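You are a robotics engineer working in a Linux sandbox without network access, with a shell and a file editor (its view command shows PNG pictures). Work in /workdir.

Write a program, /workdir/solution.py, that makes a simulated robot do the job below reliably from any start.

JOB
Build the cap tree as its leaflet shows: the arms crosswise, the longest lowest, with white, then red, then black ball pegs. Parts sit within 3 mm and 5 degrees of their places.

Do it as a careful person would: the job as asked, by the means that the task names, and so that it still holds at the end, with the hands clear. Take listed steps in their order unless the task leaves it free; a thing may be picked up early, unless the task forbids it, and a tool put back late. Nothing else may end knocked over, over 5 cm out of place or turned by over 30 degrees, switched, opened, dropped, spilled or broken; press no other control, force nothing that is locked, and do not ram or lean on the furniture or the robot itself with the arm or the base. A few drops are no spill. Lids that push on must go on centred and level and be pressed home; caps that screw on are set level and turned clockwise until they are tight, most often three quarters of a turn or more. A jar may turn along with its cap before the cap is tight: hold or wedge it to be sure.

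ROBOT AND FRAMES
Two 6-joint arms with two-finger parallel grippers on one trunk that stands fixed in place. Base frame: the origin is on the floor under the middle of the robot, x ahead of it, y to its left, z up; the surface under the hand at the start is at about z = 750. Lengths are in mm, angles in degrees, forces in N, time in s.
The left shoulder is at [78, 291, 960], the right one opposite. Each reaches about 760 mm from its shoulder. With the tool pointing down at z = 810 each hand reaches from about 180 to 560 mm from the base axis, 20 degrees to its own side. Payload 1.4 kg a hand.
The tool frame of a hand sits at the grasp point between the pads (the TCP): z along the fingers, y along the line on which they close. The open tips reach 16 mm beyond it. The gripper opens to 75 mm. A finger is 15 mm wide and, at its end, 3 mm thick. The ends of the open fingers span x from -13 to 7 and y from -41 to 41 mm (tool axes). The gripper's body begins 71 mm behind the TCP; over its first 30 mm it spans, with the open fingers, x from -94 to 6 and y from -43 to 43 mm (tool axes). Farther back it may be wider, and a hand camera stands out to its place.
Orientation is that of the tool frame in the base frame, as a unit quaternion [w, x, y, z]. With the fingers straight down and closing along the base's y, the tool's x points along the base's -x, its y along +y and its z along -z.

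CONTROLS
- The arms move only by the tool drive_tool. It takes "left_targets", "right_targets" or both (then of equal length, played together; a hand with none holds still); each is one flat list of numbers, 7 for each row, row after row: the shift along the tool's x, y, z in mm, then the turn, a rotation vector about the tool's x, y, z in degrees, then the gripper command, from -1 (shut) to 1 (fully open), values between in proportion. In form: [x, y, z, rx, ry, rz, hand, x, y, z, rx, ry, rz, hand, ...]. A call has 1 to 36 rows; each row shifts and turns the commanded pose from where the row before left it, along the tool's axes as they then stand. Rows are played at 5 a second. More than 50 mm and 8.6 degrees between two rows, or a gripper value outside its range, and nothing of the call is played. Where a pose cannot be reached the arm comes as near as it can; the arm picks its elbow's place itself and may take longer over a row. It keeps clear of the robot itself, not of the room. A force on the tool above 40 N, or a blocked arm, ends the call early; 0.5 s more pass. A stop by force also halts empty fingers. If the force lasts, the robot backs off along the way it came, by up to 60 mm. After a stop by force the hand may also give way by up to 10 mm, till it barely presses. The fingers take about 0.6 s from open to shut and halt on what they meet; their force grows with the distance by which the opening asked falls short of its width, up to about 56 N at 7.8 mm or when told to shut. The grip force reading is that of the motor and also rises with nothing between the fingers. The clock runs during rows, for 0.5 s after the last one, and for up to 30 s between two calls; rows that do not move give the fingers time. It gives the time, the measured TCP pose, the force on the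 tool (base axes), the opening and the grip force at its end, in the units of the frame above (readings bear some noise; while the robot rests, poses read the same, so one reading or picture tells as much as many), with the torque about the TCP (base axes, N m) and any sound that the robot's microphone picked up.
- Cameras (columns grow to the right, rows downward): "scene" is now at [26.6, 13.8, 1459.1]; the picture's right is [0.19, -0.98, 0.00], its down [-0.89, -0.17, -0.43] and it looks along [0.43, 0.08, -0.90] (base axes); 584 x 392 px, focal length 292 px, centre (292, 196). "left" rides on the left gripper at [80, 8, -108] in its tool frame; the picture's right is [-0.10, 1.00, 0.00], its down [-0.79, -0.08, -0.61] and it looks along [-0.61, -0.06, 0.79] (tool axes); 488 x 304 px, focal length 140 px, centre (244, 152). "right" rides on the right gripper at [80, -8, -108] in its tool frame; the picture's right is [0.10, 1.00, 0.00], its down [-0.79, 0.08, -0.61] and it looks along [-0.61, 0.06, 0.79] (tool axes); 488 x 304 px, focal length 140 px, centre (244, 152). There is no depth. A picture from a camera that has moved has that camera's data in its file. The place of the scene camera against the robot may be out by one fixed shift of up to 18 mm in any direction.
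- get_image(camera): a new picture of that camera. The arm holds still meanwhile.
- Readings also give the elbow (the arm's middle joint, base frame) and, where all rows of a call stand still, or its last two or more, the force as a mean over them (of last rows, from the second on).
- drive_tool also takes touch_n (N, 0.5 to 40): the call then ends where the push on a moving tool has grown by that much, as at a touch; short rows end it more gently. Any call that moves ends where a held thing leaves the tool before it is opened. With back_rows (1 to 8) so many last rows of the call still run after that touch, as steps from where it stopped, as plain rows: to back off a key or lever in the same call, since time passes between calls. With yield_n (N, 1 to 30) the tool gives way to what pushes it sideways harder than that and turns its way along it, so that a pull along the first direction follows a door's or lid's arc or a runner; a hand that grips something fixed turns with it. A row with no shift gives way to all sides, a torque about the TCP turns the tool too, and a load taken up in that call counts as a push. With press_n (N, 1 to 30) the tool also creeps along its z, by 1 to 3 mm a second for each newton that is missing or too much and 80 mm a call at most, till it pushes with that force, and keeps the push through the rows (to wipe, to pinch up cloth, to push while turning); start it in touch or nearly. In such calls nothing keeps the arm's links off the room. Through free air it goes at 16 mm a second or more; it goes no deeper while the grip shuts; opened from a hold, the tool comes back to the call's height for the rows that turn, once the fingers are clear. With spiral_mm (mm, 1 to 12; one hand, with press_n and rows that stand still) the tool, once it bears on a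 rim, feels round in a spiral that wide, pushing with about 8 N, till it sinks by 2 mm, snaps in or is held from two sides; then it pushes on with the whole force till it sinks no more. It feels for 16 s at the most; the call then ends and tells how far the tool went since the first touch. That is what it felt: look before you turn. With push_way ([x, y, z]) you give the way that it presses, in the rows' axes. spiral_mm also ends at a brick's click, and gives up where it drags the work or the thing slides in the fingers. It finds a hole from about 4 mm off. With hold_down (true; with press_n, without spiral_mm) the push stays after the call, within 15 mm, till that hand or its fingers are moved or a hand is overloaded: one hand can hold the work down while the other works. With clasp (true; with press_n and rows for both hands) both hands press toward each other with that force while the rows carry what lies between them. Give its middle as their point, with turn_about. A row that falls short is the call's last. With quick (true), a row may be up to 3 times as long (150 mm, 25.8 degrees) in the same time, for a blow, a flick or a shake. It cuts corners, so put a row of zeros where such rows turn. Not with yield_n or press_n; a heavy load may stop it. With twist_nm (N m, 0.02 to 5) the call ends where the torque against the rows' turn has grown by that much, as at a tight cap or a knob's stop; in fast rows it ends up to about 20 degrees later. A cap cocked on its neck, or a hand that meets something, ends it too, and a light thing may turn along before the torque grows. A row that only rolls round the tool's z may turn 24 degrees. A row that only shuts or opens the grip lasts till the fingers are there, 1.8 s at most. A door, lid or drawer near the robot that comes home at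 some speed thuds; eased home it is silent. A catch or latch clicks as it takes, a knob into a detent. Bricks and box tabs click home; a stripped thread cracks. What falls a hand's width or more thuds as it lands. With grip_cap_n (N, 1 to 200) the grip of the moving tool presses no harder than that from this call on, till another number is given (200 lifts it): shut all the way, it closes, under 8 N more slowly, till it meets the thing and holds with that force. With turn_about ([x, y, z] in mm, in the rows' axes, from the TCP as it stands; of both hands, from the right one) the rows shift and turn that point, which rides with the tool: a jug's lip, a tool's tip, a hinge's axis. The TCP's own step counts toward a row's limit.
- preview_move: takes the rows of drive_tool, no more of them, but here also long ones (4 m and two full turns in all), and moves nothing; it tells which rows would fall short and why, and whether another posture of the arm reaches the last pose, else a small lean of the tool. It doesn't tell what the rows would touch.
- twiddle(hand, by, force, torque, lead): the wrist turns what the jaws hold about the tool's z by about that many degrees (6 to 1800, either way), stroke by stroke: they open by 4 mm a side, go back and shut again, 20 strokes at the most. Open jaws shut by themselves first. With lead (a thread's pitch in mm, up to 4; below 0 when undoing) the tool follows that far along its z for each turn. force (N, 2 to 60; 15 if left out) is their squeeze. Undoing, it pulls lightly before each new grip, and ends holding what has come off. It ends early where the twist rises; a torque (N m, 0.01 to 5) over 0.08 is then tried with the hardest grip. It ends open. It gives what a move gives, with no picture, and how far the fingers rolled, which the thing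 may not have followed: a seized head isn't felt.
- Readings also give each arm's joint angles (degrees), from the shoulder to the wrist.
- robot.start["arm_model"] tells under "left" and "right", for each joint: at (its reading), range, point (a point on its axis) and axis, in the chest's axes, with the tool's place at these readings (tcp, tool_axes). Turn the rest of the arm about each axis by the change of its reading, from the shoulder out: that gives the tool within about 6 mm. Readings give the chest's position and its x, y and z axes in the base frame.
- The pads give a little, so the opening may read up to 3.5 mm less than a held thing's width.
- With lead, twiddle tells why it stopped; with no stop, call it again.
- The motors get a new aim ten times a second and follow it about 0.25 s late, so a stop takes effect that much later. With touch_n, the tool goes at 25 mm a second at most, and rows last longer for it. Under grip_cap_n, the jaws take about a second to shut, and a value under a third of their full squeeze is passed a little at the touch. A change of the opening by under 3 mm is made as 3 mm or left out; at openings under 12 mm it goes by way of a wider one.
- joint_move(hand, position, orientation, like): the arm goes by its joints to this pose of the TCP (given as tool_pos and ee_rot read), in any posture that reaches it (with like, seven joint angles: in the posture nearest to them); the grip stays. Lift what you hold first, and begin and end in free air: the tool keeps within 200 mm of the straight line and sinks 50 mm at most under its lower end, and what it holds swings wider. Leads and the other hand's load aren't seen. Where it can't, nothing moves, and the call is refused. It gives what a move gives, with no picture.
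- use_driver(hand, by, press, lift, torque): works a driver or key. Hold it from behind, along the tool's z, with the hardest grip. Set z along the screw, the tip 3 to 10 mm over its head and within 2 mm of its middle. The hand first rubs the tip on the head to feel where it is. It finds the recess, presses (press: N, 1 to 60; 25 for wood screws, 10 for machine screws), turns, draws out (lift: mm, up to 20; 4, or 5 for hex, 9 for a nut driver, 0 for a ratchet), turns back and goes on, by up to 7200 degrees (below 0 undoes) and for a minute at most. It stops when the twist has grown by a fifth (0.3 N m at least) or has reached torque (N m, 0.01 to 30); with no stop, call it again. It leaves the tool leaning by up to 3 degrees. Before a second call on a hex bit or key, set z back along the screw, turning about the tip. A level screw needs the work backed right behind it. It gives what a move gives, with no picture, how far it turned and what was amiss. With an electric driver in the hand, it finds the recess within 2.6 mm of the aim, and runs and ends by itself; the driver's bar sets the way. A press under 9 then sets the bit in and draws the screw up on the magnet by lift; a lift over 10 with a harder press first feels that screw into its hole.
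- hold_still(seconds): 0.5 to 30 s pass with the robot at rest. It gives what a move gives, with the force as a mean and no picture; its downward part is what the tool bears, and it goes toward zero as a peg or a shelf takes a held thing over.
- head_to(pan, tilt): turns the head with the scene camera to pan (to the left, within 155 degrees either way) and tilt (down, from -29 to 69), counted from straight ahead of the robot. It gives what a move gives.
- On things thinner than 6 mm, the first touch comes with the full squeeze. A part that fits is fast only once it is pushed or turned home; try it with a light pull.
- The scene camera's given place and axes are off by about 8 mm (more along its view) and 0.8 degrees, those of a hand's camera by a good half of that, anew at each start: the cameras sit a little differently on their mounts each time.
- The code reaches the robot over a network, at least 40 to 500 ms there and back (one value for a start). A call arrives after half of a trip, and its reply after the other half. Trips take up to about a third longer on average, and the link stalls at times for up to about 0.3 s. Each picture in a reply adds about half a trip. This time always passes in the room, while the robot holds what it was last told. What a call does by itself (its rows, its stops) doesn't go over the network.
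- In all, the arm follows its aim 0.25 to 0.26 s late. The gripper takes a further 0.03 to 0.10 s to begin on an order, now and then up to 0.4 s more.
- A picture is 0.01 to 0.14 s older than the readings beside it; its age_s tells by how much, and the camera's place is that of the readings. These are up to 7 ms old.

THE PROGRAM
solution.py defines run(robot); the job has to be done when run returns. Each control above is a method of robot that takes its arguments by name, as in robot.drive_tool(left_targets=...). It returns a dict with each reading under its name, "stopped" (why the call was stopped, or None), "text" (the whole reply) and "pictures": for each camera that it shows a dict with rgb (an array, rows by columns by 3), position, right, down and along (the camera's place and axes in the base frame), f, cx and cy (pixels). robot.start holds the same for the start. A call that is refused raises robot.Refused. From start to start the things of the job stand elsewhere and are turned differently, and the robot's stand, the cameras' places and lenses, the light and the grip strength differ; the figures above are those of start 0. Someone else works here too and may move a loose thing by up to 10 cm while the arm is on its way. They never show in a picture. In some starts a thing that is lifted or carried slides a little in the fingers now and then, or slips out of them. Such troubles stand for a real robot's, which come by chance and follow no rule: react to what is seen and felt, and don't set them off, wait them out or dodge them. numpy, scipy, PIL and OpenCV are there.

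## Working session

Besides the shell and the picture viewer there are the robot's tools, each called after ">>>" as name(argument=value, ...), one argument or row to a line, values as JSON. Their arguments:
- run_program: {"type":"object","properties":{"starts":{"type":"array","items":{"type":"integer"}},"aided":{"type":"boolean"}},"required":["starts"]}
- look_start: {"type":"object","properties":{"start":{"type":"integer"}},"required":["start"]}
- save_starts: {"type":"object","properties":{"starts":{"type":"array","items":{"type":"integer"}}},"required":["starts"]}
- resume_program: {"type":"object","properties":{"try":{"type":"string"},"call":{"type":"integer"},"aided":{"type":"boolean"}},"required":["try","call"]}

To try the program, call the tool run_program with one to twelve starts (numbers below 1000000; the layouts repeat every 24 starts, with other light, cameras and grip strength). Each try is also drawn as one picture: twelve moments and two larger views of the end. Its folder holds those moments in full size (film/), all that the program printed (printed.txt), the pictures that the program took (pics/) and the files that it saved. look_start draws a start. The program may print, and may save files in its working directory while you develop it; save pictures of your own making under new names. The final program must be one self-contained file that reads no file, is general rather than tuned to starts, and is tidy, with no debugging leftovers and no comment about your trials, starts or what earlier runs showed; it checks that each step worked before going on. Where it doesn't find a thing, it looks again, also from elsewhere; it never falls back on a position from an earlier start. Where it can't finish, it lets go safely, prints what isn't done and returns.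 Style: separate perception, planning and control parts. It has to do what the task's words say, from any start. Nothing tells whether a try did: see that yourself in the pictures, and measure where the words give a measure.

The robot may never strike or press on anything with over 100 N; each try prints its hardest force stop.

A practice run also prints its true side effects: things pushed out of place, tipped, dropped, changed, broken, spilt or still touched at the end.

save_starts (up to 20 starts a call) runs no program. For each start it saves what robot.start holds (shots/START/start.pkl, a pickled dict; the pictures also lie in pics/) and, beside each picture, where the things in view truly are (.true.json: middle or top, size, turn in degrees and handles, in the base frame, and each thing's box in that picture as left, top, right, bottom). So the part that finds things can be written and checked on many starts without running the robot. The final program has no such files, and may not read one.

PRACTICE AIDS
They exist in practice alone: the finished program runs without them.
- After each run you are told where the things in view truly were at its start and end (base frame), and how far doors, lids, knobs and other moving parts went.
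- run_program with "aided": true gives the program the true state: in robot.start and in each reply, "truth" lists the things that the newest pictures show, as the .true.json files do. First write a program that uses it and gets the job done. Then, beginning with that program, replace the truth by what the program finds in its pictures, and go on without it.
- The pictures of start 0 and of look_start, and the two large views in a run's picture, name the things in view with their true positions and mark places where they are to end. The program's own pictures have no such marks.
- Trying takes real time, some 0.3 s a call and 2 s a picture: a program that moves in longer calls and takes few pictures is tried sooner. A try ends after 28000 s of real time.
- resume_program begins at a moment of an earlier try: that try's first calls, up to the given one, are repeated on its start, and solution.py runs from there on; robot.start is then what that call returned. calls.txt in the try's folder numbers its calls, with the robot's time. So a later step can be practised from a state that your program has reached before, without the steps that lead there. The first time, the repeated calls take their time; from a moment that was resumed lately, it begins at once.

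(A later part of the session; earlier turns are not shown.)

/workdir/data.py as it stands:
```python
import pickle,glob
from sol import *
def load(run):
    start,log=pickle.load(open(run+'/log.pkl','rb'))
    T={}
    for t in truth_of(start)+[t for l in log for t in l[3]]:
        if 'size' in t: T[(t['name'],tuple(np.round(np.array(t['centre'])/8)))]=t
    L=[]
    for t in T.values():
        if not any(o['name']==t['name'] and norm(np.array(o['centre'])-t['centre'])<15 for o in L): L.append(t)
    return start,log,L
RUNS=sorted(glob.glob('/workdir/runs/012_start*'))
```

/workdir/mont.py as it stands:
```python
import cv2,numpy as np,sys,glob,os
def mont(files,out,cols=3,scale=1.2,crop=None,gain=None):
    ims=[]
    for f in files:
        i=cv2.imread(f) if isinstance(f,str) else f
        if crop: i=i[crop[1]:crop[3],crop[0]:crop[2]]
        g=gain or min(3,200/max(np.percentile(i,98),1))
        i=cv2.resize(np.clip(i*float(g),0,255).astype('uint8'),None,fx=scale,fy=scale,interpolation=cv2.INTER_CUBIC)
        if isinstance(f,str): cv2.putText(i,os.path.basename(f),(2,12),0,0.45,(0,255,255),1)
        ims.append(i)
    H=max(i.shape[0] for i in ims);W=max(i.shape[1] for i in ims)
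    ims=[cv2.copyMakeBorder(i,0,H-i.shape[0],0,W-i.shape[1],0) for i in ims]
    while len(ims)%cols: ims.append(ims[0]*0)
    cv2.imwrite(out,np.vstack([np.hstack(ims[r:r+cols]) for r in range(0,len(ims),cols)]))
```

```bash
cd /workdir; cat src/f_search.py src/g_room.py
```

```text
# =============================================================================
# Perception: finding things whose place is not known
# =============================================================================

TABLE_AREA = np.array([[100.0, -720], [860, 720]])
# For each kind: the radius of the blob that it makes, that blob's heights over the table, how far
# the part's middle may be from the blob (own axes), and the part's tilt when it lies.
BLOBS = {"foot": (75, (33,), (8, 8, 0), 0), "arm": (17, (15,), (110, 0, 0), 0),
         "block": (19, (17, 30, 45, 60), (0, 0, 22), 90), "top": (22, (24, 36, 50, 64), (0, 0, 16), 82),
         "peg": (18, (19, 30, 42, 54), (0, 0, 0), 73)}


def area_grid(cell):
    return np.stack(np.meshgrid(*(np.arange(*ends, cell) for ends in TABLE_AREA.T), indexing="ij"), -1)


def at_level(xy, z):
    return np.concatenate([xy, np.full(xy.shape[:-1] + (1,), z)], -1)


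def find_board(view):
    """The board's pose: the warm-coloured rectangle on the table, its rack told by the edges."""
    cell, grid = 5.0, area_grid(5.0)
    warmth = view.tones[..., 1] - view.tones[..., 2]
    vote = np.float32(np.where(warmth - np.median(warmth) > 0.22, 1, -1) * view.free)
    vote = view.sample(view.project(at_level(grid, BOARD_Z))[0], vote)
    around = at_level(np.stack(np.mgrid[-80:81, -80:81], -1) * cell, 4)
    guesses = []
    for yaw in range(0, 180, 2):
        outside = SHAPES["board"].distance(around @ rot(yaw * Z))
        match = cv2.filter2D(vote, -1, np.float32(np.where(outside < 0, 1, -1.0 * (outside < 25))),
                             borderType=cv2.BORDER_CONSTANT)
        guesses.append((match.max(), yaw, *grid.reshape(-1, 2)[match.argmax()]))
    _, yaw, x, y = max(guesses)
    fits = []
    for T in (pose(rot((yaw + half) * Z), [x, y, TABLE_Z]) for half in (0, 180)):
        fit = fit_things([view], [(SHAPES["board"], T)], T[:3, 3], spread((8, 8, 10), (1, 1, 2)))
        fits.append((fit.score, fit.quality, fit.motion @ T))
    _, quality, T = max(fits, key=lambda f: f[0])
    return T if quality > 0.4 else None


def rest_spread(body):
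    """How unsure the pose of a newly found body is, about its centre."""
    if body.kind == "arm":
        return spread(4, (4, 1, 1), body.T[:3, :3])
    if angle(body.axis, Z) > 25:
        return spread(3, 9)
    return spread(3, (1, 1, 15))


class Search:
    """Looks for parts in several views at once, wherever the known bodies do not explain the pixels."""

    def __init__(self, views, known):
        self.views, self.known, self.rng = views, list(known), np.random.default_rng(0)
        parts = [body for body in known if body.kind != "board"]
        self.open = [np.float32(view.free * (view.depth_map(parts, 2) == 0)) for view in views]

    def candidates(self, name, near=None):
        """The likeliest places of such a part as bodies, each with a `merit` between 0 and 1."""
        model = Body(name, np.eye(4))
        self.maps = [np.dstack([view.shares[model.colour] * part, part]) for view, part in zip(self.views, self.open)]
        seeds = list(islice(self._seeds(model, near), 12)) if near is None else list(islice(self._seeds(model, near), 2)) * 3
        found, best = [], 0.0
        for seed in seeds:
            merit, T = self._grow(model, seed, 0.7 * best)
            found.append((merit, T))
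            best = max(best, merit)
        return [self._polish(Body(name, T), merit) for merit, T in found if merit > max(0.25, 0.7 * best)]

    def _contrast(self, inner, outer, clear, radius):
        """Mean over the views of how much more the inner points show the colour than those around.

        `outer(view)` gives the points around, `clear(view, points)` which of them count.
        """
        total, weight = 0.0, 0.3
        for view, colour in zip(self.views, self.maps):
            uv, depth = view.project(inner)
            inside = view.sample(uv, colour).mean(1) * (depth.min(1) > 20)[:, None]
            around = outer(view)
            counts = clear(view, around)[..., None]
            beside = (view.sample(view.project(around)[0], colour) * counts).sum(1)
            trust = inside[:, 1] * np.sqrt(np.minimum(radius * view.f / np.maximum(depth[:, 0], 20) / 8, 2))
            total += trust * (inside[:, 0] / (inside[:, 1] + 1e-3) - beside[:, 0] / (beside[:, 1] + 1e-3))
            weight += trust
        return total / weight

    def _seeds(self, model, near):
        """Places where the views agree on a blob of the part's colour, the clearest first."""
        radius, heights = BLOBS[model.kind][:2]
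        xy = area_grid(10.0).reshape(-1, 2)
        if near is not None:
            xy = xy[norm(xy - near[:2], axis=1) < 45]
        centres = np.vstack([at_level(xy, TABLE_Z + height) for height in heights])

        def halo(view):
            spokes = np.cross((centres - view.eye)[:, None], ring(8) @ view.T[:3, :3].T)
            return centres[:, None] + 1.6 * radius * spokes / (norm(spokes, axis=2, keepdims=True) + 1e-6)

        merit = self._contrast(centres[:, None] + 0.5 * radius * ring(5), halo,
                               lambda view, points: np.ones(points.shape[:2]), radius)
        while merit.max(initial=0) > 0.15:
            seed = centres[merit.argmax()]
            merit[norm(centres[:, :2] - seed[:2], axis=1) < 2.2 * radius] = 0
            yield seed

    def _rate(self, model, T):
        """How well the part at each of the poses covers a blob of its colour."""
        shape = model.shape
        some = np.linspace(0, len(shape.skin) - 1, 70).astype(int)
        shell = (shape.skin + 7 * shape.normals)[some]

        def off_the_outline(view, _):
            eyes = np.repeat(((view.eye - T[:, :3, 3])[:, None] @ T[:, :3, :3])[:, 0], len(shell), 0)
            far = 2 * np.tile(shell, (len(T), 1)) - eyes
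            return ~shape.blocks(far, eyes, -2).reshape(len(T), -1)

        merit = self._contrast(place_points(T, (shape.skin - 1.5 * shape.normals)[some]),
                               lambda view: place_points(T, shell), off_the_outline, BLOBS[model.kind][0])
        corners = place_points(T, np.vstack(shape.hulls))
        lowest = corners[np.arange(len(T)), corners[..., 2].argmin(1)]
        height = lowest[:, 2] - TABLE_Z
        afloat = np.min([height] + [body.distance(lowest) for body in self.known], 0)
        leaning = (T[:, 2, 2] < 0.98) & (np.abs(T[:, 2, 2] - np.cos(np.radians(BLOBS[model.kind][3]))) > 0.17)
        return merit - np.maximum(-2 - height, 0) / 40 - np.clip(afloat - 2, 0, 20) / 80 - 0.05 * leaning

    def _grow(self, model, seed, hopeless):
        """The best pose near a seed and its merit, by breeding guesses."""
        rng, n, middle = self.rng, 240, model.shape.centre
        _, _, core, lying = BLOBS[model.kind]
        rise = np.array([1, 1, len(self.views) > 1])
        R = (spin(2, rng.random(n) * 360) @ spin(1, rng.choice([0, 1, 1, 0.7], n) * lying)
             @ spin(2, rng.choice([0, 0, 30, 60], n)* (lying > 0)))
        centres = seed + (R @ (rng.uniform(-1, 1, (n, 3)) * core)[..., None])[..., 0] + rng.normal(size=(n, 3)) * 3 * rise
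        if not lying:
            centres[:, 2] = BOARD_Z + middle[2]
        merit = self._rate(model, poses(R, centres - R @ middle))
        for scale in (1.0, 0.8, 0.6, 0.45, 0.3, 0.2):
            parents = np.argsort(-merit)[:10]
            if scale < 1 and merit.max() < hopeless * (1 - scale / 3):
                break
            k = np.repeat(parents, 9)
            tilted = R[k, 2, 2] < 0.99
            turn = rng.normal(size=(len(k), 3)) * scale * 700 / model.shape.radius * np.c_[tilted, tilted, 1 + 0 * k] / 1.5
            half_turn = spin(2, 180.0 * (tilted & (rng.random(len(k)) < 0.1)))
            step = (R[k] @ (rng.normal(size=(len(k), 3)) * (4 + np.array(core) / 4) * scale)[..., None])[..., 0]
            R = np.vstack([R[parents], half_turn @ Rotation.from_rotvec(turn, degrees=True).as_matrix() @ R[k]])
            centres = np.vstack([centres[parents], centres[k] + step * rise])
            merit = np.r_[merit[parents], self._rate(model, poses(R, centres - R @ middle)[len(parents):])]
        return merit.max(), poses(R, centres - R @ middle)[merit.argmax()]

    def _polish(self, body, colour_merit):
        """Fit a candidate to the edges; one with a square section from several turns."""
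        blockers, fits = [other.solid for other in self.known], []
        for turn in (0, 22, 45, 67) if body.kind in ("foot", "block", "top") else (0,):
            T = body.T @ pose(rot(turn * Z))
            fit = fit_things(self.views, [(body.shape, T)], body.centre, rest_spread(body), blockers)
            fits.append((fit.score, fit.quality, fit.motion @ T))
        score, quality, T = max(fits, key=lambda f: f[0])
        body = Body(body.name, T)
        body.merit, body.score = (colour_merit + quality) / 2, score * colour_merit
        body.detail = (colour_merit, quality, score)  #DBG
        return body


def overlap(a, b):
    return b.kind != "board" and (b.distance(apply(a.T, a.shape.skin - 6 * a.shape.normals)) < 0).mean() > 0.08


def rank_parts(views, known, names, near=None):
    """Candidates for the named parts, no two in one place, the clearest first."""
    search, kept = Search(views, known), []
    candidates = [body for name in sorted(set(names)) for body in search.candidates(name, near)]
    for body in sorted(candidates, key=lambda b: -b.score):
        if not any(overlap(body, other) for other in kept + search.known):
            kept.append(body)
    kept.sort(key=lambda b: -b.merit)
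    note("   cands", *["%s(%d,%d,%d t%d) %.2f %.2f %d;" % (c.name, *c.centre, angle(c.axis, Z), *c.detail) for c in kept])  #DBG
    return kept


def find_parts(views, known, names, least=0.4):
    """Bodies for as many of the named parts as the views show."""
    names, found = list(names), []
    while names:
        candidates, before = rank_parts(views, known + found, names), len(found)
        for body in candidates:
            if body.merit > max(least, candidates[0].merit - 0.15) and body.name in names:
                names.remove(body.name)
                found.append(body)
        if len(found) == before:
            break
    return found


class Clutter:
    """What else stands on the table: all that no view shows to be empty, grown from the table upward."""

    CELL, LAYERS = 8.0, 36

    def __init__(self):
        grid = area_grid(self.CELL)
        heights = TABLE_Z + self.CELL * (np.arange(self.LAYERS) + 0.5)
        self.cells = np.float32(np.stack([at_level(grid, z) for z in heights], 2))
        self.empty, self.seen = np.zeros((2,) + self.cells.shape[:3], bool)
        self.field = np.full(self.empty.shape, 200.0)

    def carve(self, views, bodies):
        board = next(body for body in bodies if body.kind == "board")
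        for view in views:
            on_board = view.depth_map([board], 5) > 0
            bare = cv2.medianBlur(np.uint8(view.shares["table"] + on_board * (view.shares["board"] + 0.2) > 0.5), 5)
            known = view.depth_map([body for body in bodies if body is not board], 5)
            bare = cv2.erode(bare | (known > 0), np.ones((3, 3), np.uint8))
            uv, depth = view.project(self.cells)
            inside = (depth > 40) & (uv > 0).all(-1) & (uv < view.free.shape[::-1]).all(-1)
            column, row = uv[inside].astype(int).T
            shown = (view.free[row, column] > 0) & ((known[row, column] == 0) | (depth[inside] < known[row, column]))
            self.seen[inside] |= shown
            self.empty[inside] |= shown & (bare[row, column] > 0)
        solid = self.seen & ~self.empty
        solid[..., 0] &= self.cells[:, :, 0, 0] > apply(board.T, board.shape.hulls[0])[:, 0].min()
        solid[..., 0] = cv2.morphologyEx(np.uint8(solid[..., 0]), cv2.MORPH_OPEN, np.ones((2, 2), np.uint8))
        for k in range(1, self.LAYERS):
            solid[..., k] &= solid[..., k - 1] | np.pad(solid[:-1, :, k - 1], ((1, 0), (0, 0)))
        if solid.any():
            self.field = self.CELL * np.where(solid, 0.5 - distance_transform_edt(solid), distance_transform_edt(~solid) - 0.5)

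    def distance(self, points):
        index = (points - self.cells[0, 0, 0]) / self.CELL
        inside = np.clip(index, 0, np.array(self.field.shape) - 1)
        return map_coordinates(self.field, np.moveaxis(inside, -1, 0), order=1) + self.CELL * norm(index - inside, axis=-1)


# =============================================================================
# Planning: free room and paths through it
# =============================================================================

JOINT_REACH = np.array([8.0, 8, 7, 4, 3.5, 3])
FAR = 60.0
PARKED = {hand: inverse(hand, pose(tool_axes(-20 * side, 20), [250, 440 * side, 1000])) for hand, side in SIDE.items()}


def other(hand):
    return "right" if hand == "left" else "left"


class Space:
    """Distances to the nearest obstacle, on a grid over the table."""

    CELL, CORNER = 7.0, np.array([-20.0, -700, TABLE_Z])

    def __init__(self):
        self.cells = np.moveaxis(np.indices((124, 201, 66), np.float32), 0, -1) * self.CELL + np.float32(self.CORNER)
        self.fixed = self.trunk = np.float32(TRUNK.distance(self.cells) - 4)
        self.patches = {}

    def set_clutter(self, clutter):
        """Clutter is mapped generously, so some way into it still counts as a near miss."""
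        distance = clutter.distance(self.cells) + 3
        self.fixed = np.minimum(self.trunk, np.float32(np.maximum(distance, distance / 3 + 4)))

    def field(self, bodies):
        field = self.fixed.copy()
        if len(self.patches) > 60:
            self.patches.clear()
        for body in bodies:
            key = body.name, body.T.round(1).tobytes()
            if key not in self.patches:
                corners = (apply(body.T, np.vstack(body.shape.hulls)) - self.CORNER) / self.CELL
                region = tuple(slice(max(int(a) - 12, 0), max(int(b) + 14, 0)) for a, b in zip(corners.min(0), corners.max(0)))
                self.patches[key] = region, np.float32(body.distance(self.cells[region]) - 1)
            region, distance = self.patches[key]
            field[region] = np.minimum(field[region], distance)
        return field


class Room:
    """The room as one hand finds it: among these bodies, with an opening and perhaps a load.

    The other arm is taken to be at the joint angles `beside`, or else parked.
    """

    def __init__(self, belief, space, bodies, hand, opening, load=None, beside=None):
        self.belief, self.hand, self.load = belief, hand, load
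        self.board = next(body for body in bodies if body.kind == "board")
        self.field = space.field([body for body in bodies if body is not self.board])
        spheres = gripper_spheres(opening)
        self.points, self.radii = spheres[:, :3], spheres[:, 3] + np.clip(-spheres[:, 2] / 14, 0, 6)
        self.neighbour, self.bulk = self._bulk(*belief.arm(other(hand), PARKED[other(hand)] if beside is None else beside))

    @staticmethod
    def _bulk(T, places, axes):
        """A few large spheres that hold a whole arm."""
        centres, radii = link_spheres(places, axes)
        hand = np.array([[-44, 0, -110], [-25, 0, -35], [70, 0, -118]]) @ np.swapaxes(T[..., :3, :3], -1, -2)
        return np.concatenate([centres, hand + T[..., None, :3, 3]], -2), np.r_[radii, 70, 62, 40] + 4

    def distance(self, points):
        """How far points are from all but the table and the board."""
        index = np.moveaxis((points - Space.CORNER) / Space.CELL, -1, 0)
        return map_coordinates(self.field, index, order=1, mode="nearest")

    def gaps(self, points, radii):
        """Room around spheres. The flat ground may come closer, and overlaps count fourfold."""
        solid, ground = self.distance(points) - radii, points[..., 2] - TABLE_Z - radii
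        low = ground < 50
        ground[low] = np.minimum(ground[low], self.board.distance(points[low]) - np.broadcast_to(radii, low.shape)[low])
        return np.minimum(np.minimum(solid, 3 * solid), np.minimum(ground + 6, 4 * ground))

    def clearance(self, q):
        """The least room (mm) around arm, gripper and load, for each row of joint angles."""
        T, places, axes = self.belief.arm(self.hand, q)
        centres, radii = link_spheres(places, axes)
        bulk, sizes = self._bulk(T, places, axes)
        parts = [self.gaps(place_points(T, self.points), self.radii), self.gaps(centres[:, :7], radii[:7] + 4),
                 (norm(bulk[:, :, None] - self.neighbour, axis=-1) - self.bulk).min(2) - sizes]
        if self.load:
            shape, held = self.load
            links = (centres - T[:, None, :3, 3]) @ T[:, :3, :3]
            skin = place_points(T @ held, shape.skin[::2])
            parts += [shape.distance(apply(inv(held), links)) - radii + 15, self.gaps(skin, 3),
                      (norm(skin[:, ::4, None] - self.neighbour, axis=-1) - self.bulk).min(2)]
        return np.where(joint_margin(q) > 1, np.min([part.min(1) for part in parts], 0), -FAR)

    def route(self, start, goal, want=22.0):
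        """Joint angles along a free way between two postures, or None."""
        ends = np.array([start, goal])
        at_ends = np.minimum(self.clearance(ends) - 2, want)

        def need(q):
            away = norm((q[:, None] - ends) * JOINT_REACH, axis=-1)
            return np.minimum((at_ends + np.maximum(away - 10, 0) / 10).min(1), want)

        def stretch(a, b):
            return np.linspace(a, b, int(norm((b - a) * JOINT_REACH) / 14) + 2)

        def is_free(a, b):
            q = stretch(a, b)
            return all((self.clearance(part) >= need(part)).all() for part in (q[::5], q))

        if is_free(start, goal):
            return stretch(start, goal)
        nodes = self._waypoints(ends)
        nodes = np.vstack([ends, nodes[self.clearance(nodes) >= need(nodes)]])
        cost, free = norm((nodes[:, None] - nodes) * JOINT_REACH, axis=-1) ** 1.2 + 30, set()
        for _ in range(700):
            before = dijkstra(cost, indices=0, return_predecessors=True)[1]
            if before[1] < 0:
                break
            way = [1]
            while way[-1]:
                way.append(before[way[-1]])
            for a, b in zip(way, way[1:]):
                if (a, b) not in free and not is_free(nodes[a], nodes[b]):
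                    cost[a, b] = cost[b, a] = 0
                    break
                free.add((a, b))
            else:
                return np.vstack([stretch(nodes[b], nodes[a]) for a, b in zip(way, way[1:])][::-1])
        return None

    def _waypoints(self, ends):
        """Postures up and back from both ends, and scattered between them."""
        rng, backed = np.random.default_rng(0), []
        for T in self.belief.arm(self.hand, ends)[0]:
            inward = unit((SHOULDER[self.hand] - T[:3, 3]) * [1, 1, 0])
            backed += [shifted(T, up * Z + back * way) for up in (0, 50, 110, 190) for back in (0, 60, 140)
                       for way in (-T[:3, 2], inward)]
        backed = np.unique(np.vstack([ends, self.belief.joints_for(self.hand, np.array(backed))]), axis=0)
        backed = backed[joint_margin(backed) > 2]
        a, b = backed[rng.integers(len(backed), size=(2, 160))]
        mixed = a + rng.random((160, 1)) * (b - a) + rng.normal(size=(160, 6)) * 14 + [0, -10, 0, 0, 0, 0]
        return np.vstack([backed, mixed])

    def vantage(self, point, distance, start, avoid=()):
        """Postures from which the hand's camera sees the point, best first; not from the `avoid` places."""
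        R = np.array([tool_axes(heading, tilt) @ rot(lean * X) for heading in range(0, 360, 15)
                      for tilt in (-25, -10, 5, 20, 35, 50, 65) for lean in (-25, 0, 25)])
        sight = R @ unit(np.array([-0.25, 0, 1]))
        eyes = point - distance * sight
        q = self.belief.joints_for(self.hand, poses(R, eyes - R @ CAMERA_PLACE))
        good = np.flatnonzero((joint_margin(q) > 6) & (sight[:, 2] < -0.3))
        q, sight = q[good], sight[good]
        if not len(q):
            return q
        beam = point - np.arange(50, distance, 15.0)[:, None] * sight[:, None]
        cost = norm((q - start) * JOINT_REACH, axis=1) / 400 + 2 * (self.gaps(beam, 8).min(1) < 0) + 2 * (sight[:, 2] + 0.75) ** 2
        for eye in avoid:
            cost += 3 * np.maximum(sight @ unit(point - eye) - 0.6, 0) ** 2 / 0.16
        q = q[np.argsort(cost)[:120]]
        return q[self.clearance(q) > 20]
```

```bash
cd /workdir; cat src/h_plans.py src/j_arms.py dbg.py build.py t7.py
```

```text
# =============================================================================
# Planning: the tree, and how each part gets to its place
# =============================================================================

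LEVELS = [("long arm", "white peg", "block"), ("medium arm", "red peg", "block"), ("short arm", "black peg", "top")]
PART_NAMES = ["foot"] + [name for arm, peg, cap in LEVELS for name in (arm, cap, peg, peg)]
# For each kind: its width in the grip, the turns about its axis that leave it the same, how deep
# it goes into its seat, and the tool's tilt against it that shows the hand's camera both.
WIDTH = {"arm": TIMBER, "block": TIMBER, "top": 47.4, "peg": 37.4}
SYMMETRY = {"arm": 2, "block": 4, "top": 4, "peg": 24}
DEPTH = {"arm": TENON_LENGTH, "block": TENON_LENGTH - ARM_THICK, "top": TENON_LENGTH - ARM_THICK, "peg": PIN_LENGTH}
BEST_TILT = {"arm": 20, "block": 33, "top": 33, "peg": 28}
JAW_ROOM, STANDOFF, LIFT, HOVER = 18.0, 55.0, 25.0, 14.0
DETOUR_COST, HOPELESS = 3.0, 40.0


def turns(count):
    return poses(spin(2, np.arange(count) * 360 / count), 0)


def retreat(R):
    """The direction in which the open hand comes and goes, for tool orientations (..., 3, 3)."""
    way = Z - 2 * R[..., 2]
    return way / norm(way, axis=-1, keepdims=True)


def list_grips(body):
    """Tool poses in the part's frame, the cost of each as a hold, and its cost as a view of the seat."""
    kind, grips = body.kind, []
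    if kind == "arm":
        for tilt, x in product(range(-20, 51, 5), (0, -25, 25, -50, 50)):
            R = tool_axes(0, tilt)
            tip = min((R @ [edge, 0, FINGER[0, 0]])[2] for edge in (FINGER_BACK, FINGER[0, 2]))
            grips.append((pose(R, [x, 0, 2.5 - tip]), (x / 30) ** 2))
    else:
        heights = {"block": (50, 38), "top": (52,), "peg": (42,)}[kind]
        leans = {"block": (0,), "top": (0, -20, 20), "peg": (0, -15, 15, -30, 30)}[kind]
        for heading, tilt, lean, z, back in product(range(0, 90, 15 if kind == "top" else 90), range(-60, 111, 10),
                                                    leans, heights, (0, 5)):
            R = tool_axes(heading, tilt) @ rot(lean * X)
            grips.append((pose(R, z * Z + R @ [1.5, 0, -back]), back / 10 + (heights[0] - z) / 40 + (lean / 40) ** 2))
    G, hold = np.array([grip for grip, _ in grips]), np.array([cost for _, cost in grips])
    spheres = gripper_spheres(WIDTH[kind])
    room = body.shape.distance(place_points(G, spheres[:, :3])) - spheres[:, 3]
    fits = (room.min(1) > -1) & (room[:, spheres[:, 2] < -60].min(1) > 6)
    askew = np.degrees(np.arccos(np.clip(G[:, 2, :3] @ tool_axes(0, BEST_TILT[kind])[2], -1, 1)))
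    return G[fits], hold[fits], (askew[fits] / 25) ** 2


GRIPS = {name: list_grips(Body(name, np.eye(4))) for name in PART_NAMES[1:]}


class Place:
    """Where a part can be set: at pose `local` on a support, `depth` mm deep, or on the ground."""

    def __init__(self, name, support, local, depth=0.0):
        self.name, self.support, self.local, self.depth, self.part = name, support, local, depth, None

    @property
    def T(self):
        return self.support.T @ self.local

    def offset(self, body):
        """The twist from the place to the body, for the nearest of the body's equal poses."""
        gaps = [gap_between(T, body.T, T[:3, 3]) for T in self.T @ turns(SYMMETRY[body.kind])]
        gap = min(gaps, key=lambda g: norm(g[3:]))
        if body.kind == "peg":
            gap[3:] = rotvec(turn_onto(self.T[:3, 2], body.axis))
        return gap


def tree_places(foot, heading):
    """The tree's places in the leaflet's order; each with the number of the place that bears it."""
    places, post = [], None
    for level, (arm, peg, cap) in enumerate(LEVELS):
        T = pose(rot((heading + 90 * level) * Z), (90 + 86 * level) * Z)
        reach, k = ARM_LENGTH[arm] / 2 - HOLE_INSET, len(places)
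        places += [(arm, T, post), (cap, T @ pose(p=ARM_THICK * Z), post)]
        places += [(peg, T @ pose(p=[end * reach, 0, ARM_THICK - PIN_LENGTH]), k) for end in (1, -1)]
        post = k + 1
    return [(Place(name, foot, T, DEPTH[name.split()[-1]]), bearer) for name, T, bearer in places]


class Move:
    """One hand takes the body at `grip` and sets it at `place`, turned there by `turn` (own frame)."""

    def __init__(self, cost, body=None, hand=None, grip=None, place=None, turn=None):
        self.cost, self.body, self.hand, self.grip, self.place, self.turn = cost, body, hand, grip, place, turn


class Planner:
    """Chooses hands and grips for one body, among the other bodies as they stand."""

    def __init__(self, belief, space, bodies, body):
        self.belief, self.body, self.others = belief, body, [b for b in bodies if b is not body]
        self.rooms = {hand: Room(belief, space, self.others, hand, WIDTH[body.kind] + JAW_ROOM) for hand in SIDE}
        self.grips, self.hold, self.view = GRIPS[body.name]
        self.turns = turns(SYMMETRY[body.kind])

    def access(self, hand, T, rise, wanted):
        """Cost (grip, turn) of having the hand on the body at pose T, for the `wanted` grips.

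        It counts the joints' margin and the room around the hand: there, backed off, and risen.
        """
        cost = np.full((len(self.grips), len(self.turns)), np.inf)
        at = (T @ self.turns)[None] @ self.grips[wanted, None]
        stations = np.repeat(at[:, :, None], 3, 2)
        stations[:, :, 1, :3, 3] += STANDOFF * retreat(at[..., :3, :3]) * (0.6 if T[2, 3] > 840 else 1)
        stations[:, :, 2, 2, 3] += rise
        q = self.belief.joints_for(hand, stations)
        margin = joint_margin(q).min(-1)
        some = np.where(margin > 3, (np.maximum(22 - margin, 0) / 12) ** 2, np.inf)
        reached = np.isfinite(some)
        if reached.any():
            clear = self.rooms[hand].clearance(q[reached].reshape(-1, 6)).reshape(-1, 3)
            some[reached] += (np.maximum(9 - clear.min(1), 0) / 4) ** 2 + np.clip(25 - clear[:, 1], 0, 25) / 30
        cost[wanted] = some
        return cost

    def take(self, hand, T=None, wanted=slice(None)):
        return self.access(hand, self.body.T if T is None else T, LIFT, wanted)

    def put(self, hand, place, wanted=slice(None)):
        """Like `take`, for setting the body down; with the grips' own costs."""
        own = self.hold + self.view * (place.depth > 0)
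        skin = apply(place.T, self.body.shape.skin)
        loose = [b for b in self.others if b.parent is None and b.kind not in ("board", "foot")]
        if any(norm(b.centre - place.T[:3, 3]) < 250 and b.distance(skin).min() < 3 for b in loose):
            own = own + HOPELESS
        return self.access(hand, place.T, place.depth + HOVER, wanted) + own[:, None]

    def _join(self, hand, take, put, place):
        """The cheapest move for these costs at both ends."""
        total = take.min(1) + put.min(1)
        j = total.argmin()
        first, last = self.turns[take[j].argmin()], self.turns[put[j].argmin()]
        return Move(total[j], self.body, hand, first @ self.grips[j], place, last @ inv(first))

    def direct(self, place):
        """The cheapest way to bring the body to the place in one grip."""
        takes = {hand: self.take(hand) for hand in SIDE}
        return cheapest(self._join(hand, take, self.put(hand, place, take.min(1) < HOPELESS), place) for hand, take in takes.items())

    def stops(self):
        """Free places where the body can wait: holes of the rack, then spots on the board and the table."""
        body, room, rng = self.body, self.rooms["left"], np.random.default_rng(0)
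        board, lying = room.board, BLOBS[body.kind][3]
        if body.kind == "peg":
            holes = [Place(body.name, board, pose(p=[x, y, 10]), PIN_LENGTH) for x, y in RACK_HOLES]
            yield from (hole for hole in holes if room.distance(apply(hole.T, [body.shape.centre]))[0] > 32)
        for _ in range(1500):
            R = rot(rng.integers(24) * 15 * Z) @ rot(lying * (body.kind == "peg" or rng.random() < 0.3) * Y)
            shadow = (body.shape.skin - body.shape.centre) @ R.T + [rng.uniform(-140, 120), rng.uniform(-480, 400), 0]
            inside = board.shape.distance(at_level(shadow[:, :2], 4.0))
            on_rack = (board.shape.distance(at_level(shadow[:, :2], 22.0)) < 13).any()
            if not on_rack and (inside.max() < -3 or inside.min() > 10) and shadow[:, 0].min() > -165:
                middle = (shadow - body.shape.skin @ R.T)[0, :2]
                height = 8 * (inside.max() < 0) - (np.vstack(body.shape.hulls) @ R.T)[:, 2].min()
                place = Place(body.name, board, pose(R, [*middle, height]))
                if room.distance(apply(place.T, body.shape.skin)).min() > (24 if inside.max() < 0 else 50):
                    yield place

    def detour(self, place, limit, later=None):
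        """The best move to a stop from which the body can reach the place, there as planner `later` finds it."""
        later, best = later or self, Move(limit)
        takes, puts = ({hand: f(hand) for hand in SIDE} for f in (self.take, lambda hand: later.put(hand, place)))
        least = min(take.min() for take in takes.values()), min(put.min() for put in puts.values())
        for stop in islice(self.stops(), 40 if self.body.kind == "peg" else 160):
            spare = min(best.cost - DETOUR_COST - sum(least), 5)
            if spare < 0.7:
                break
            second = min((later.take(hand, stop.T, put.min(1) < least[1] + spare).min(1) + put.min(1)).min() for hand, put in puts.items())
            if second < least[1] + spare:
                first = cheapest(self._join(hand, take, self.put(hand, stop, take.min(1) < least[0] + spare), stop)
                                 for hand, take in takes.items())
                first.cost += DETOUR_COST + second + 0.5 * (stop.depth == 0)
                best = cheapest([best, first])
        return best

    def bring(self, place):
        """The next move toward the place: all the way, or to a stop if that gives a better grip."""
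        direct = self.direct(place)
        return cheapest([direct, self.detour(place, direct.cost - 1)])


def cheapest(moves):
    return min([move for move in moves if move.body and move.cost < HOPELESS], key=lambda move: move.cost, default=Move(HOPELESS))


class Rehearsal:
    """The rest of the build thought through: which part goes where, and which must be fetched early."""

    def __init__(self, belief, space, places):
        self.belief, self.space, self.places = belief, space, [place for place in places if not place.part]
        self.parts, self.early, self.costs = {}, [], {}
        for name in sorted({place.name for place in self.places}, key=lambda name: (name != "block", name)):
            self._assign(name)
        for place in self.places:
            if self.costs[place] > DETOUR_COST + 3 and self.early:
                self.costs[place] = min(self.costs[place], self._rate(self.parts[place], place)[0])
        self.cost = sum(self.costs.values())

    def planner(self, body, place):
        """A planner for the body among the things as they will stand when the place's turn has come."""
        done = self.places[:self.places.index(place)]
        later = {p.name for p in self.places if p not in done and p is not place}
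        gone = [self.parts.get(p) for p in done] + self.early
        bodies = [b for b in self.belief.bodies if b not in gone and (b.parent or b.name in later or b.kind in ("board", "foot"))]
        ghosts = [Body(p.name, p.T) for p in done]
        for ghost in ghosts:
            ghost.parent = place.support
        return Planner(self.belief, self.space, bodies + ghosts, body)

    def _rate(self, body, place):
        """The cost of bringing the body to the place in its turn, and whether to fetch it early for that."""
        then = self.planner(body, place)
        takes, puts = [then.take(hand) for hand in SIDE], [then.put(hand, place) for hand in SIDE]
        by_stop = DETOUR_COST + 1 + np.min(puts)
        cost = min(HOPELESS, by_stop + np.min(takes), *((take.min(1) + put.min(1)).min() for take, put in zip(takes, puts)))
        if cost > by_stop + 1.5:
            now = Planner(self.belief, self.space, [b for b in self.belief.bodies if b not in self.early], body)
            early = by_stop + 1 + min(now.take(hand).min() for hand in SIDE)
            if early < cost:
                return early, True
        return cost, False

    def _assign(self, name):
        places = [place for place in self.places if place.name == name]
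        parts = [body for body in self.belief.of_kind(name) if body.parent is None]
        rated = {(body, place): self._rate(body, place) for body in parts for place in places}
        pairs = min((list(zip(order, places)) for order in permutations(parts)), key=lambda pairs: sum(rated[p][0] for p in pairs))
        for body, place in pairs:
            self.parts[place], self.costs[place] = body, rated[body, place][0]
            self.early += [body] * rated[body, place][1]

# =============================================================================
# Control: the arms
# =============================================================================


class Trouble(Exception):
    """A step did not go as planned."""


class Arm:
    """Moves one hand. Poses given to it are where the tool is truly to be."""

    def __init__(self, robot, belief, hand):
        self.robot, self.belief, self.hand = robot, belief, hand
        self.aim, self.grip, self.reply = tool_reading(robot.start, hand), 1.0, robot.start

    @property
    def tool(self):
        return self.belief.frame(self.hand)

    @property
    def reading(self):
        return forward(self.hand, self.belief.joints[self.hand])[0]

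    @property
    def force(self):
        return np.array(self.reply[f"{self.hand}_ft_force"], float)

    @property
    def opening(self):
        return self.belief.opening[self.hand]

    def play(self, aims, still=0, **options):
        """Send the commanded pose through the aims, a row each. Returns why it stopped, if it did."""
        aims = list(aims) + [aims[-1] if len(aims) else self.aim] * still
        for first in range(0, len(aims), 36):
            rows = []
            for aim in aims[first:first + 36]:
                step, self.aim = inv(self.aim) @ aim, aim
                rows += [*step[:3, 3], *rotvec(step[:3, :3]), self.grip]
            self.reply = self.robot.drive_tool(**{f"{self.hand}_targets": [float(x) for x in rows]}, **options)
            self.belief.read(self.reply)
            short = next((key for key in self.reply if "out of reach" in key), None)
            note("play", self.hand, len(rows) // 7, options, "lag", gap_between(self.reading, self.aim, self.reading[:3, 3]), "F", self.force, "gap", self.opening, self.reply["stopped"], short)  #DBG
            if self.reply["stopped"] or short or options.get("press_n"):
                self.aim = self.reading
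                return self.reply["stopped"] or short
        return None

    def follow(self, path, pace=32.0):
        """Go along a path of joint angles, at most `pace` mm a row, easing in and out."""
        tools = forward(self.hand, path)[0]
        steps = [max(norm(b[:3, 3] - a[:3, 3]) / pace, norm(rotvec(a[:3, :3].T @ b[:3, :3])) / (pace / 5.5))
                 for a, b in zip(tools, tools[1:])]
        along = np.r_[0, np.cumsum(steps)]
        t = np.linspace(0, 1, int(1.25 * along[-1]) + 3)[1:]
        marks = along[-1] * (t - 0.25 * np.sin(2 * np.pi * t) / (2 * np.pi))
        q = np.stack([np.interp(marks, along, path[:, k]) for k in range(6)], -1)
        stopped = self.play(forward(self.hand, q)[0])
        if stopped:
            raise Trouble(f"the {self.hand} arm was stopped on its way ({stopped})")

    def slide(self, T, pace=10.0, **options):
        """Go straight to a pose nearby, by the difference to where the tool is now."""
        q = self.belief.joints_for(self.hand, T)
        if joint_margin(q) < 0.5:
            raise Trouble(f"the {self.hand} hand does not reach that far")
        step = gap_between(self.reading, forward(self.hand, q)[0], self.reading[:3, 3])
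        n = int(max(norm(step[:3]) / pace, norm(step[3:]) / (pace / 4))) + 1
        return self.play([twist(step * k / n, self.aim[:3, 3]) @ self.aim for k in range(1, n + 1)], **options)

    def settle(self, T, within=0.5, tries=3):
        """Go to a pose nearby and correct for the joints' friction."""
        for _ in range(tries):
            if self.slide(T):
                raise Trouble(f"the {self.hand} hand met something")
            off = gap_between(self.tool, T, T[:3, 3])
            if norm(off[:3]) < within and norm(off[3:]) < within:
                break

    def set_opening(self, opening, **options):
        self.grip = float(np.clip(2 * opening / FULL_OPENING - 1, -1, 1))
        self.play([], still=3, **options)


import pickle as _pk
def draw(view,things,scale=2,crop=None,colour=(0,255,0)):
    im=cv2.resize(np.clip(view.rgb[...,::-1]*1.25,0,255).astype('uint8'),None,fx=scale,fy=scale,interpolation=cv2.INTER_CUBIC)
    if len(things):
        a,b=view.outline(things)
        for p,q in zip(view.project(a*.75+b*.25)[0],view.project(a*.25+b*.75)[0]):
            if abs(p-q).max()<40: cv2.line(im,tuple((((p+.5)*scale-.5)*16).astype(int)),tuple((((q+.5)*scale-.5)*16).astype(int)),colour,1,cv2.LINE_AA,4)
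    if crop is not None: im=im[int(crop[1]*scale):int(crop[3]*scale),int(crop[0]*scale):int(crop[2]*scale)]
    return im
KIND={'tree foot':'foot','trunk block':'block','ball peg':'white peg','tree top':'top','cap tree board':'board','long arm':'long arm','medium arm':'medium arm','short arm':'short arm'}
def true_bodies(things,tilted=False):
    out=[]
    for t in things:
        if t['name'] in KIND and 'size' in t and (tilted or not t['tilt']):
            k=KIND[t['name']];c=np.array(t['centre']);c[2]=t['foot_top_z'][0]
            b=Body(k,pose(rot((t['yaw']+(90 if k=='board' else 0))*Z),c));b.truth=t;out.append(b)
    return out
np.set_printoptions(precision=1,suppress=True,linewidth=250)
_LOG=[]
def note(*a):
    s=' '.join(('%.2f'%x if isinstance(x,float) else str(x)) for x in a)
    with open('log.txt','a') as f: f.write(s+'\n')
class NoClutter:
    def distance(self,p): return np.full(len(p),1e3)
def truth_of(r):
    t=r.get('truth') or []
    return t if isinstance(t,list) else t['things']
def why(P,hand,q):
    room=P.rooms[hand];T,places,axes=room.belief.arm(hand,q);centres,radii=link_spheres(places,axes);g=place_points(T,room.points);out=[]
    for nm,X_,r in(('grip',g,room.radii),('link',centres[:,:7],radii[:7]+4)):
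        d=room.gaps(X_,r)
        if d.min()<9:
            i=np.unravel_index(d.argmin(),d.shape);p=X_[i];b=min(P.others,key=lambda b:b.distance(p));e=b.distance(p)-r[i[1]]
            out.append('%s@%d %s gap %.0f (%s %.0f, z %.0f)'%(nm,i[0],np.int32(room.points[i[1]]) if nm=='grip' else i[1],d.min(),b.name,e,p[2]))
    return 'm%.0f '%joint_margin(q).min()+'; '.join(out)
def explain(P,T,rise=LIFT,own=0):
    for hand in SIDE:
        c=P.access(hand,T,rise,slice(None))+own;j,k=np.unravel_index(c.argmin(),c.shape)
        if not np.isfinite(c.min()): print('   ',hand,'no reach');continue
        at=T@P.turns[k]@P.grips[j];G=P.grips[j];q=P.belief.joints_for(hand,np.array([at,shifted(at,STANDOFF*retreat(at[:3,:3])*(.6 if T[2,3]>840 else 1)),shifted(at,rise*Z)]))
        print('   ',hand,'%.1f tilt %d'%(c.min(),np.degrees(np.arctan2(G[0,2],-G[2,2]))),'z',np.round(at[:3,2]*100),why(P,hand,q))
import glob,sys,re
"""build.py [extra.py ...]: dev build keeps the DEBUG lines; 'final' strips them."""
src=''.join(open(f).read() for f in sorted(glob.glob('/workdir/src/[a-z]_*.py')))
args=sys.argv[1:]
if args==['final']:
    src=''.join(l for l in src.splitlines(True) if not l.rstrip().endswith('#DBG'))
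    open('/workdir/solution.py','w').write(src.rstrip()+'\n')
else:
    src+='\n'+open('/workdir/dbg.py').read()
    open('/workdir/sol.py','w').write(src)
    open('/workdir/solution.py','w').write(src+''.join('\n'+open(f).read() for f in args))
from data import *
import sys,time,sol
S=Space()
ab=lambda n:n[:1]+n.split()[-1][0]
for n in sys.argv[1:]:
    B,C=pickle.load(open('v/state%s.pkl'%n,'rb'));foot=B.of_kind('foot')[0];S.set_clutter(C)
    for b in B.bodies: b.shape=Body(b.name,b.T).shape
    t=time.time();R=[Rehearsal(B,S,[p for p,_ in tree_places(foot,hd)]) for hd in(0,90)];r=min(R,key=lambda r:r.cost)
    print(n,'yaw%4d'%((np.degrees(np.arctan2(r.places[0].T[1,0],r.places[0].T[0,0]))+90)%180-90),'%.0f/%.0f %.0fs'%(r.cost,max(x.cost for x in R),time.time()-t),' '.join('%s %.1f%s'%(ab(p.name),r.costs[p],'E' if r.parts[p] in r.early else '') for p in r.places),flush=True)
    for p in r.places:
        if r.costs[p]>9:
            b=r.parts[p];print('  ',p.name,b.centre,'tilt',int(angle(b.axis,Z)),'then/now/put');P=r.planner(b,p);explain(P,b.T);explain(Planner(B,S,B.bodies,b),b.T);explain(P,p.T,p.depth+HOVER,(P.hold+P.view)[:,None])
```

```bash
cd /workdir; cat x1.py | head -150; cat x2.py; cat t6.py; cat data.py
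```

```text
class Rig:
    def __init__(s,robot):
        s.robot=robot;s.B=Belief(robot.start);s.tr=Tracker(s.B);s.arms={h:Arm(robot,s.B,h) for h in SIDE};s.n=0
    def look(s,cam,tag=''):
        r=s.robot.get_image(camera=cam);v=s.tr.absorb(cam,r['pictures'][cam]);s.truth=truth_of(r);s.n+=1
        cv2.imwrite('o%03d_%s_%s.jpg'%(s.n,cam,tag),draw(v,[b.solid for b in s.B.bodies],2))
        note('look',s.n,cam,tag,' '.join('%s:%.2f'%(b.name.replace(' ','_'),f.quality) for b,f in v.fits.items() if f.size>5))
        return v
    def cmp(s,b,r=None):
        T=[t for t in (truth_of(r) if r else s.truth) if KIND.get(t['name'])==b.kind and 'size' in t]
        if not T: return
        mid=apply(b.T,[0,0,b.shape.height/2]);t=min(T,key=lambda t:norm(mid-t['centre']))
        note('   truth',b.name,t['centre'],t['yaw'],t['tilt'],'est',mid,'yaw %.1f tilt %.1f'%(np.degrees(np.arctan2(b.T[1,0],b.T[0,0])),angle(b.axis,Z)))
    def room(s,h,**k):
        L=s.B.riders(h)
        return Room(s.B,NoClutter(),h,s.B.opening[h],(L[0].shape,L[0].local) if L else None,**k)
    def go(s,h,T):
        p=s.room(h).route(s.B.joints[h],s.B.joints_for(h,T))
        if p is None: raise Trouble('no route')
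        s.arms[h].follow(p)
    def park(s,h): s.go(h,pose(tool_axes(-30*SIDE[h],0),[260,420*SIDE[h],990]))
    def begin(s):
        s.robot.head_to(pan=0,tilt=60)
        for h in SIDE: s.park(h)
        r=s.robot.get_image(camera='scene')
        for b in true_bodies({(t['name'],tuple(t.get('centre',()))):t for t in truth_of(s.robot.start)+truth_of(r)}.values()): s.B.add(b,spread((.5,.5,.2),(.2,.2,.6)) if b.kind!='board' else spread((.3,.3,.01),(.01,.01,.3)))
        s.look('scene')
        for h in SIDE: s.look(h)
    def choose(s,h,b,goals,psis,phis,point,op=52):
        best=None;room=Room(s.B,NoClutter(),h,op,without=[b])
        for psi,phi,g in product(psis,phis,goals):
            R=tool_axes(psi,phi);G=pose(R,point(R));Ts=[b.T@G,shifted(b.T@G,50*unit(Z-(b.T@G)[:3,2])),g@G,shifted(g@G,50*Z)]
            q=s.B.joints_for(h,np.array(Ts));m=joint_margin(q).min()
            if m<4 or room.clearance(q).min()<1: continue
            c=abs(phi-phis[0])/10-min(m,25)/10
            if best is None or c<best[0]: best=(c,G,g,psi,phi,m)
        note('choose',b.name,best and best[3:]);return best[1:3]
    def pick(s,h,b,G,op=56,**kw):
        a=s.arms[h];a.set_opening(op);back=unit(Z-(b.T@G)[:3,2])
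        s.go(h,shifted(b.T@G,60*back));s.look(h,'standoff');s.cmp(b)
        a.settle(shifted(b.T@G,15*back));s.look(h,'near');s.cmp(b)
        a.settle(b.T@G);a.set_opening(0,**kw);a.play([],still=3)
        s.B.attach(b,h);s.B.loosen(b,spread((.4,2,.4),(2,.7,2),a.tool[:3,:3]))
        a.slide(shifted(a.tool,50*Z));s.look(h,'held');s.cmp(b);note('held',gap_between(inv(G),b.local,ORIGIN))
    def hover(s,h,b,goal,depth):
        a=s.arms[h]
        s.go(h,shifted(goal(),(depth+30)*Z)@inv(b.local));s.look(h,'hover');s.cmp(b)
        for d in (14,4):
            a.settle(shifted(goal(),(depth+d)*Z)@inv(b.local));s.look(h,'align');s.cmp(b)
    def lower(s,h,b,goal,depth,off=(0,0,0),step=2,push=6,skip=0):
        a=s.arms[h]
        if not skip: a.settle(shifted(goal(),(depth+4)*Z+off)@inv(b.local))
        for i in range(60):
            a.play([shifted(a.aim,-step*Z)])
            e=gap_between(goal(),b.T,goal()[:3,3]);note('  down',e);s.cmp(b,a.reply)
            if e[2]<-8: break
            if a.reading[2,3]-a.aim[2,3]>push: break
        return e[2]
    def release(s,h,b,foot):
        a=s.arms[h];a.slide(shifted(a.tool,0*Z));a.play([shifted(a.aim,(a.reading[2,3]-a.aim[2,3])*Z)]);a.set_opening(56)
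        s.B.attach(b,foot);s.B.loosen(b,spread(1,1))
        a.slide(shifted(a.tool,50*unit(Z-a.tool[:3,2])));s.look(h,'after');s.cmp(b);s.cmp(foot)
def armpoint(R): return np.array([0,0,2.5-min((R@[x,0,16])[2] for x in(6.4,-8))])
def run(robot):
    s=Rig(robot);s.begin();B=s.B;foot=B.of_kind('foot')[0]
    def do(h,b,goals,psis,phis,point,depth,off,spiral,**kw):
        G,g=s.choose(h,b,[foot.T@g for g in goals],psis,phis,point);g=inv(foot.T)@g;goal=lambda:foot.T@g
        s.pick(h,b,G,**kw);s.hover(h,b,goal,depth);a=s.arms[h]
        note('OFFSET',off)
        if spiral:
            a.settle(shifted(goal(),(depth+2)*Z+off)@inv(b.local));s.cmp(b,a.reply)
            a.play([],still=3,press_n=spiral,spiral_mm=5,push_way=[float(x) for x in a.tool[:3,:3].T@-Z]);note(a.reply['text'][:900]);s.cmp(b,a.reply);s.cmp(foot,a.reply)
            note('  at',gap_between(goal(),b.T,goal()[:3,3]))
        s.lower(h,b,goal,depth,np.array(off),step=4 if b.kind!='peg' else 1.5,push=6 if b.kind!='peg' else 3,skip=spiral);s.look(h,'down');s.cmp(b);s.cmp(foot);s.cmp(arm)
        s.release(h,b,foot);s.cmp(arm);return g
    arm=B.of_kind('long arm')[0]
    g=do('left',arm,[pose(rot(k*90*Z),90*Z) for k in range(4)],(0,180),(20,10,30,0,-10),armpoint,32,(2,2.5,0),6)
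    s.park('left')
    ends=sorted((g@pose(p=(e*144,0,1)) for e in(1,-1)),key=lambda T:(foot.T@T)[1,3])
    pegs=sorted(B.of_kind('peg'),key=lambda b:-b.centre[1]+b.centre[0]/10)
    do('right',pegs[0],[ends[0]@pose(rot(k*30*Z)) for k in range(12)],range(0,360,30),(30,20,40),lambda R:42*Z,13,(0,0,0),0)
    blk=min(B.of_kind('block'),key=lambda b:norm(b.centre[:2]-[60,-300]))
    do('right',blk,[pose(rot(k*90*Z),104*Z) for k in range(4)],range(0,360,90),(30,20,40,50),lambda R:52*Z,18,(0,0,0),0)
    do('right',pegs[1],[ends[1]@pose(rot(k*30*Z)) for k in range(12)],range(0,360,30),(30,20,40),lambda R:42*Z,13,(2.5,2,0),3)
    s.park('right');s.look('scene')

def run(robot):
    B=Belief(robot.start);arms={h:Arm(robot,B,h) for h in SIDE};log=[]
    def go(h,p,head,tilt):
        s=SIDE[h];T=pose(tool_axes(head*s,tilt),np.array(p)*[1,s,1])
        arms[h].follow(Room(B,NoClutter(),h,75).route(B.joints[h],B.joints_for(h,T)),45)
    def look(c):
        r=robot.get_image(camera=c);log.append((c,dict(B.joints),r['pictures'][c],truth_of(r)))
    robot.head_to(pan=0,tilt=60)
    for h in SIDE: go(h,(250,430,1000),-20,20)
    look('scene')
    for h in SIDE:
        look(h);go(h,(300,110,1010),-15,20);look(h);go(h,(440,290,985),-60,15);look(h);go(h,(250,430,1000),-20,20)
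    _pk.dump((robot.start,log),open('log.pkl','wb'))
from data import *
import sys,time
from mont import mont
def ground(B,b,lev):
    H=B.sway(b,b.T[:3,3])[2:5];B.settle(H,np.r_[lev-b.T[2,3],rotvec(turn_onto(b.axis,Z))[:2]],(.3,.05,.05))
def err(b,L):
    mid=apply(b.T,[0,0,b.shape.height/2]);T=[t for t in L if KIND.get(t['name'],'').split()[-1:]==[b.kind] and (b.kind!='arm' or t['name']==b.name)]
    if not T: return 99,'none'
    t=min(T,key=lambda t:norm(mid-t['centre']));e=mid-t['centre']-OFF
    yaw=np.degrees(np.arctan2(b.T[1,0],b.T[0,0]));dy=(yaw-t['yaw']+45)%90-45 if b.kind!='peg' and not t['tilt'] else 0;dt=angle(b.axis,Z)-t['tilt']
    return max(norm(e)/8,abs(dy)/8,abs(dt)/12),'%s %s dy%.0f tilt %d/%d m%.2f'%(b.name,e,dy,angle(b.axis,Z),t['tilt'],getattr(b,'merit',0))
ims=[]
for run in [RUNS[int(a)] for a in sys.argv[1:]] or RUNS:
    t0=time.time();start,log,L=load(run);L.append(dict(name='cap tree board',centre=[465,70,761],size=0,yaw=-90,tilt=0,foot_top_z=[750,773]));B=Belief(start);tr=Tracker(B);views=[];note('RUN',run)
    for k,(c,J,p,_) in enumerate(log):
        if k in(1,4): continue
        for h in SIDE: B.moved(h,forward(h,J[h])[0])
        v=tr.frame(c,p)
        if k==0:
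            bd=Body('board',find_board(v));B.add(bd,spread(6,1),('camera','scene'));tr.rest_on_ground(bd);tr.absorb(v)
            for b in find_parts([v],B.bodies,['foot',*ARM_LENGTH]): B.add(b,rest_spread(b),bd);tr.rest_on_ground(b)
        views.append(tr.absorb(v))
    t1=time.time()
    for b in find_parts(tr.renew(views),B.bodies,['top']+2*['block','red peg','white peg','black peg']): B.add(b,rest_spread(b),bd);tr.rest_on_ground(b)
    OFF=0;OFF=np.r_[(bd.T[:3,3]-[t for t in L if t['name']=='cap tree board'][0]['centre'])[:2],0]
    E=[err(b,L) for b in B.bodies]
    print(run[-2:],len(B.bodies),'%.0f+%.0fs'%(t1-t0,time.time()-t1),'minmerit %.2f'%min(b.merit for b in B.bodies[1:]),' | '.join(s for e,s in E if e>1))
    t2=time.time();C=Clutter();C.carve(views,B.bodies);h=(C.field<0).sum(2)*8
    im=cv2.applyColorMap(np.uint8(np.clip(np.sqrt(h/288)*255,0,255)),cv2.COLORMAP_TURBO)[::-1,::-1];im=cv2.resize(im,None,fx=3.4,fy=3.4,interpolation=0)
    for b in B.bodies:
        for H in b.shape.hulls:
            P=apply(b.T,H);uv=np.c_[720-P[:,1],860-P[:,0]]/8*3.4;cv2.polylines(im,[cv2.convexHull(np.int32(uv))],True,(255,255,255),1)
    ims.append(im);pickle.dump((B,C),open('v/state%s.pkl'%run[-2:],'wb'))
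mont(ims,'v/a%s.png'%(sys.argv[1]),3,1,gain=1)
import pickle,glob
from sol import *
def load(run):
    start,log=pickle.load(open(run+'/log.pkl','rb'))
    T={}
    for t in truth_of(start)+[t for l in log for t in l[3]]:
        if 'size' in t: T[(t['name'],tuple(np.round(np.array(t['centre'])/8)))]=t
    L=[]
    for t in T.values():
        if not any(o['name']==t['name'] and norm(np.array(o['centre'])-t['centre'])<15 for o in L): L.append(t)
    return start,log,L
RUNS=sorted(glob.glob('/workdir/runs/012_start*'))
```

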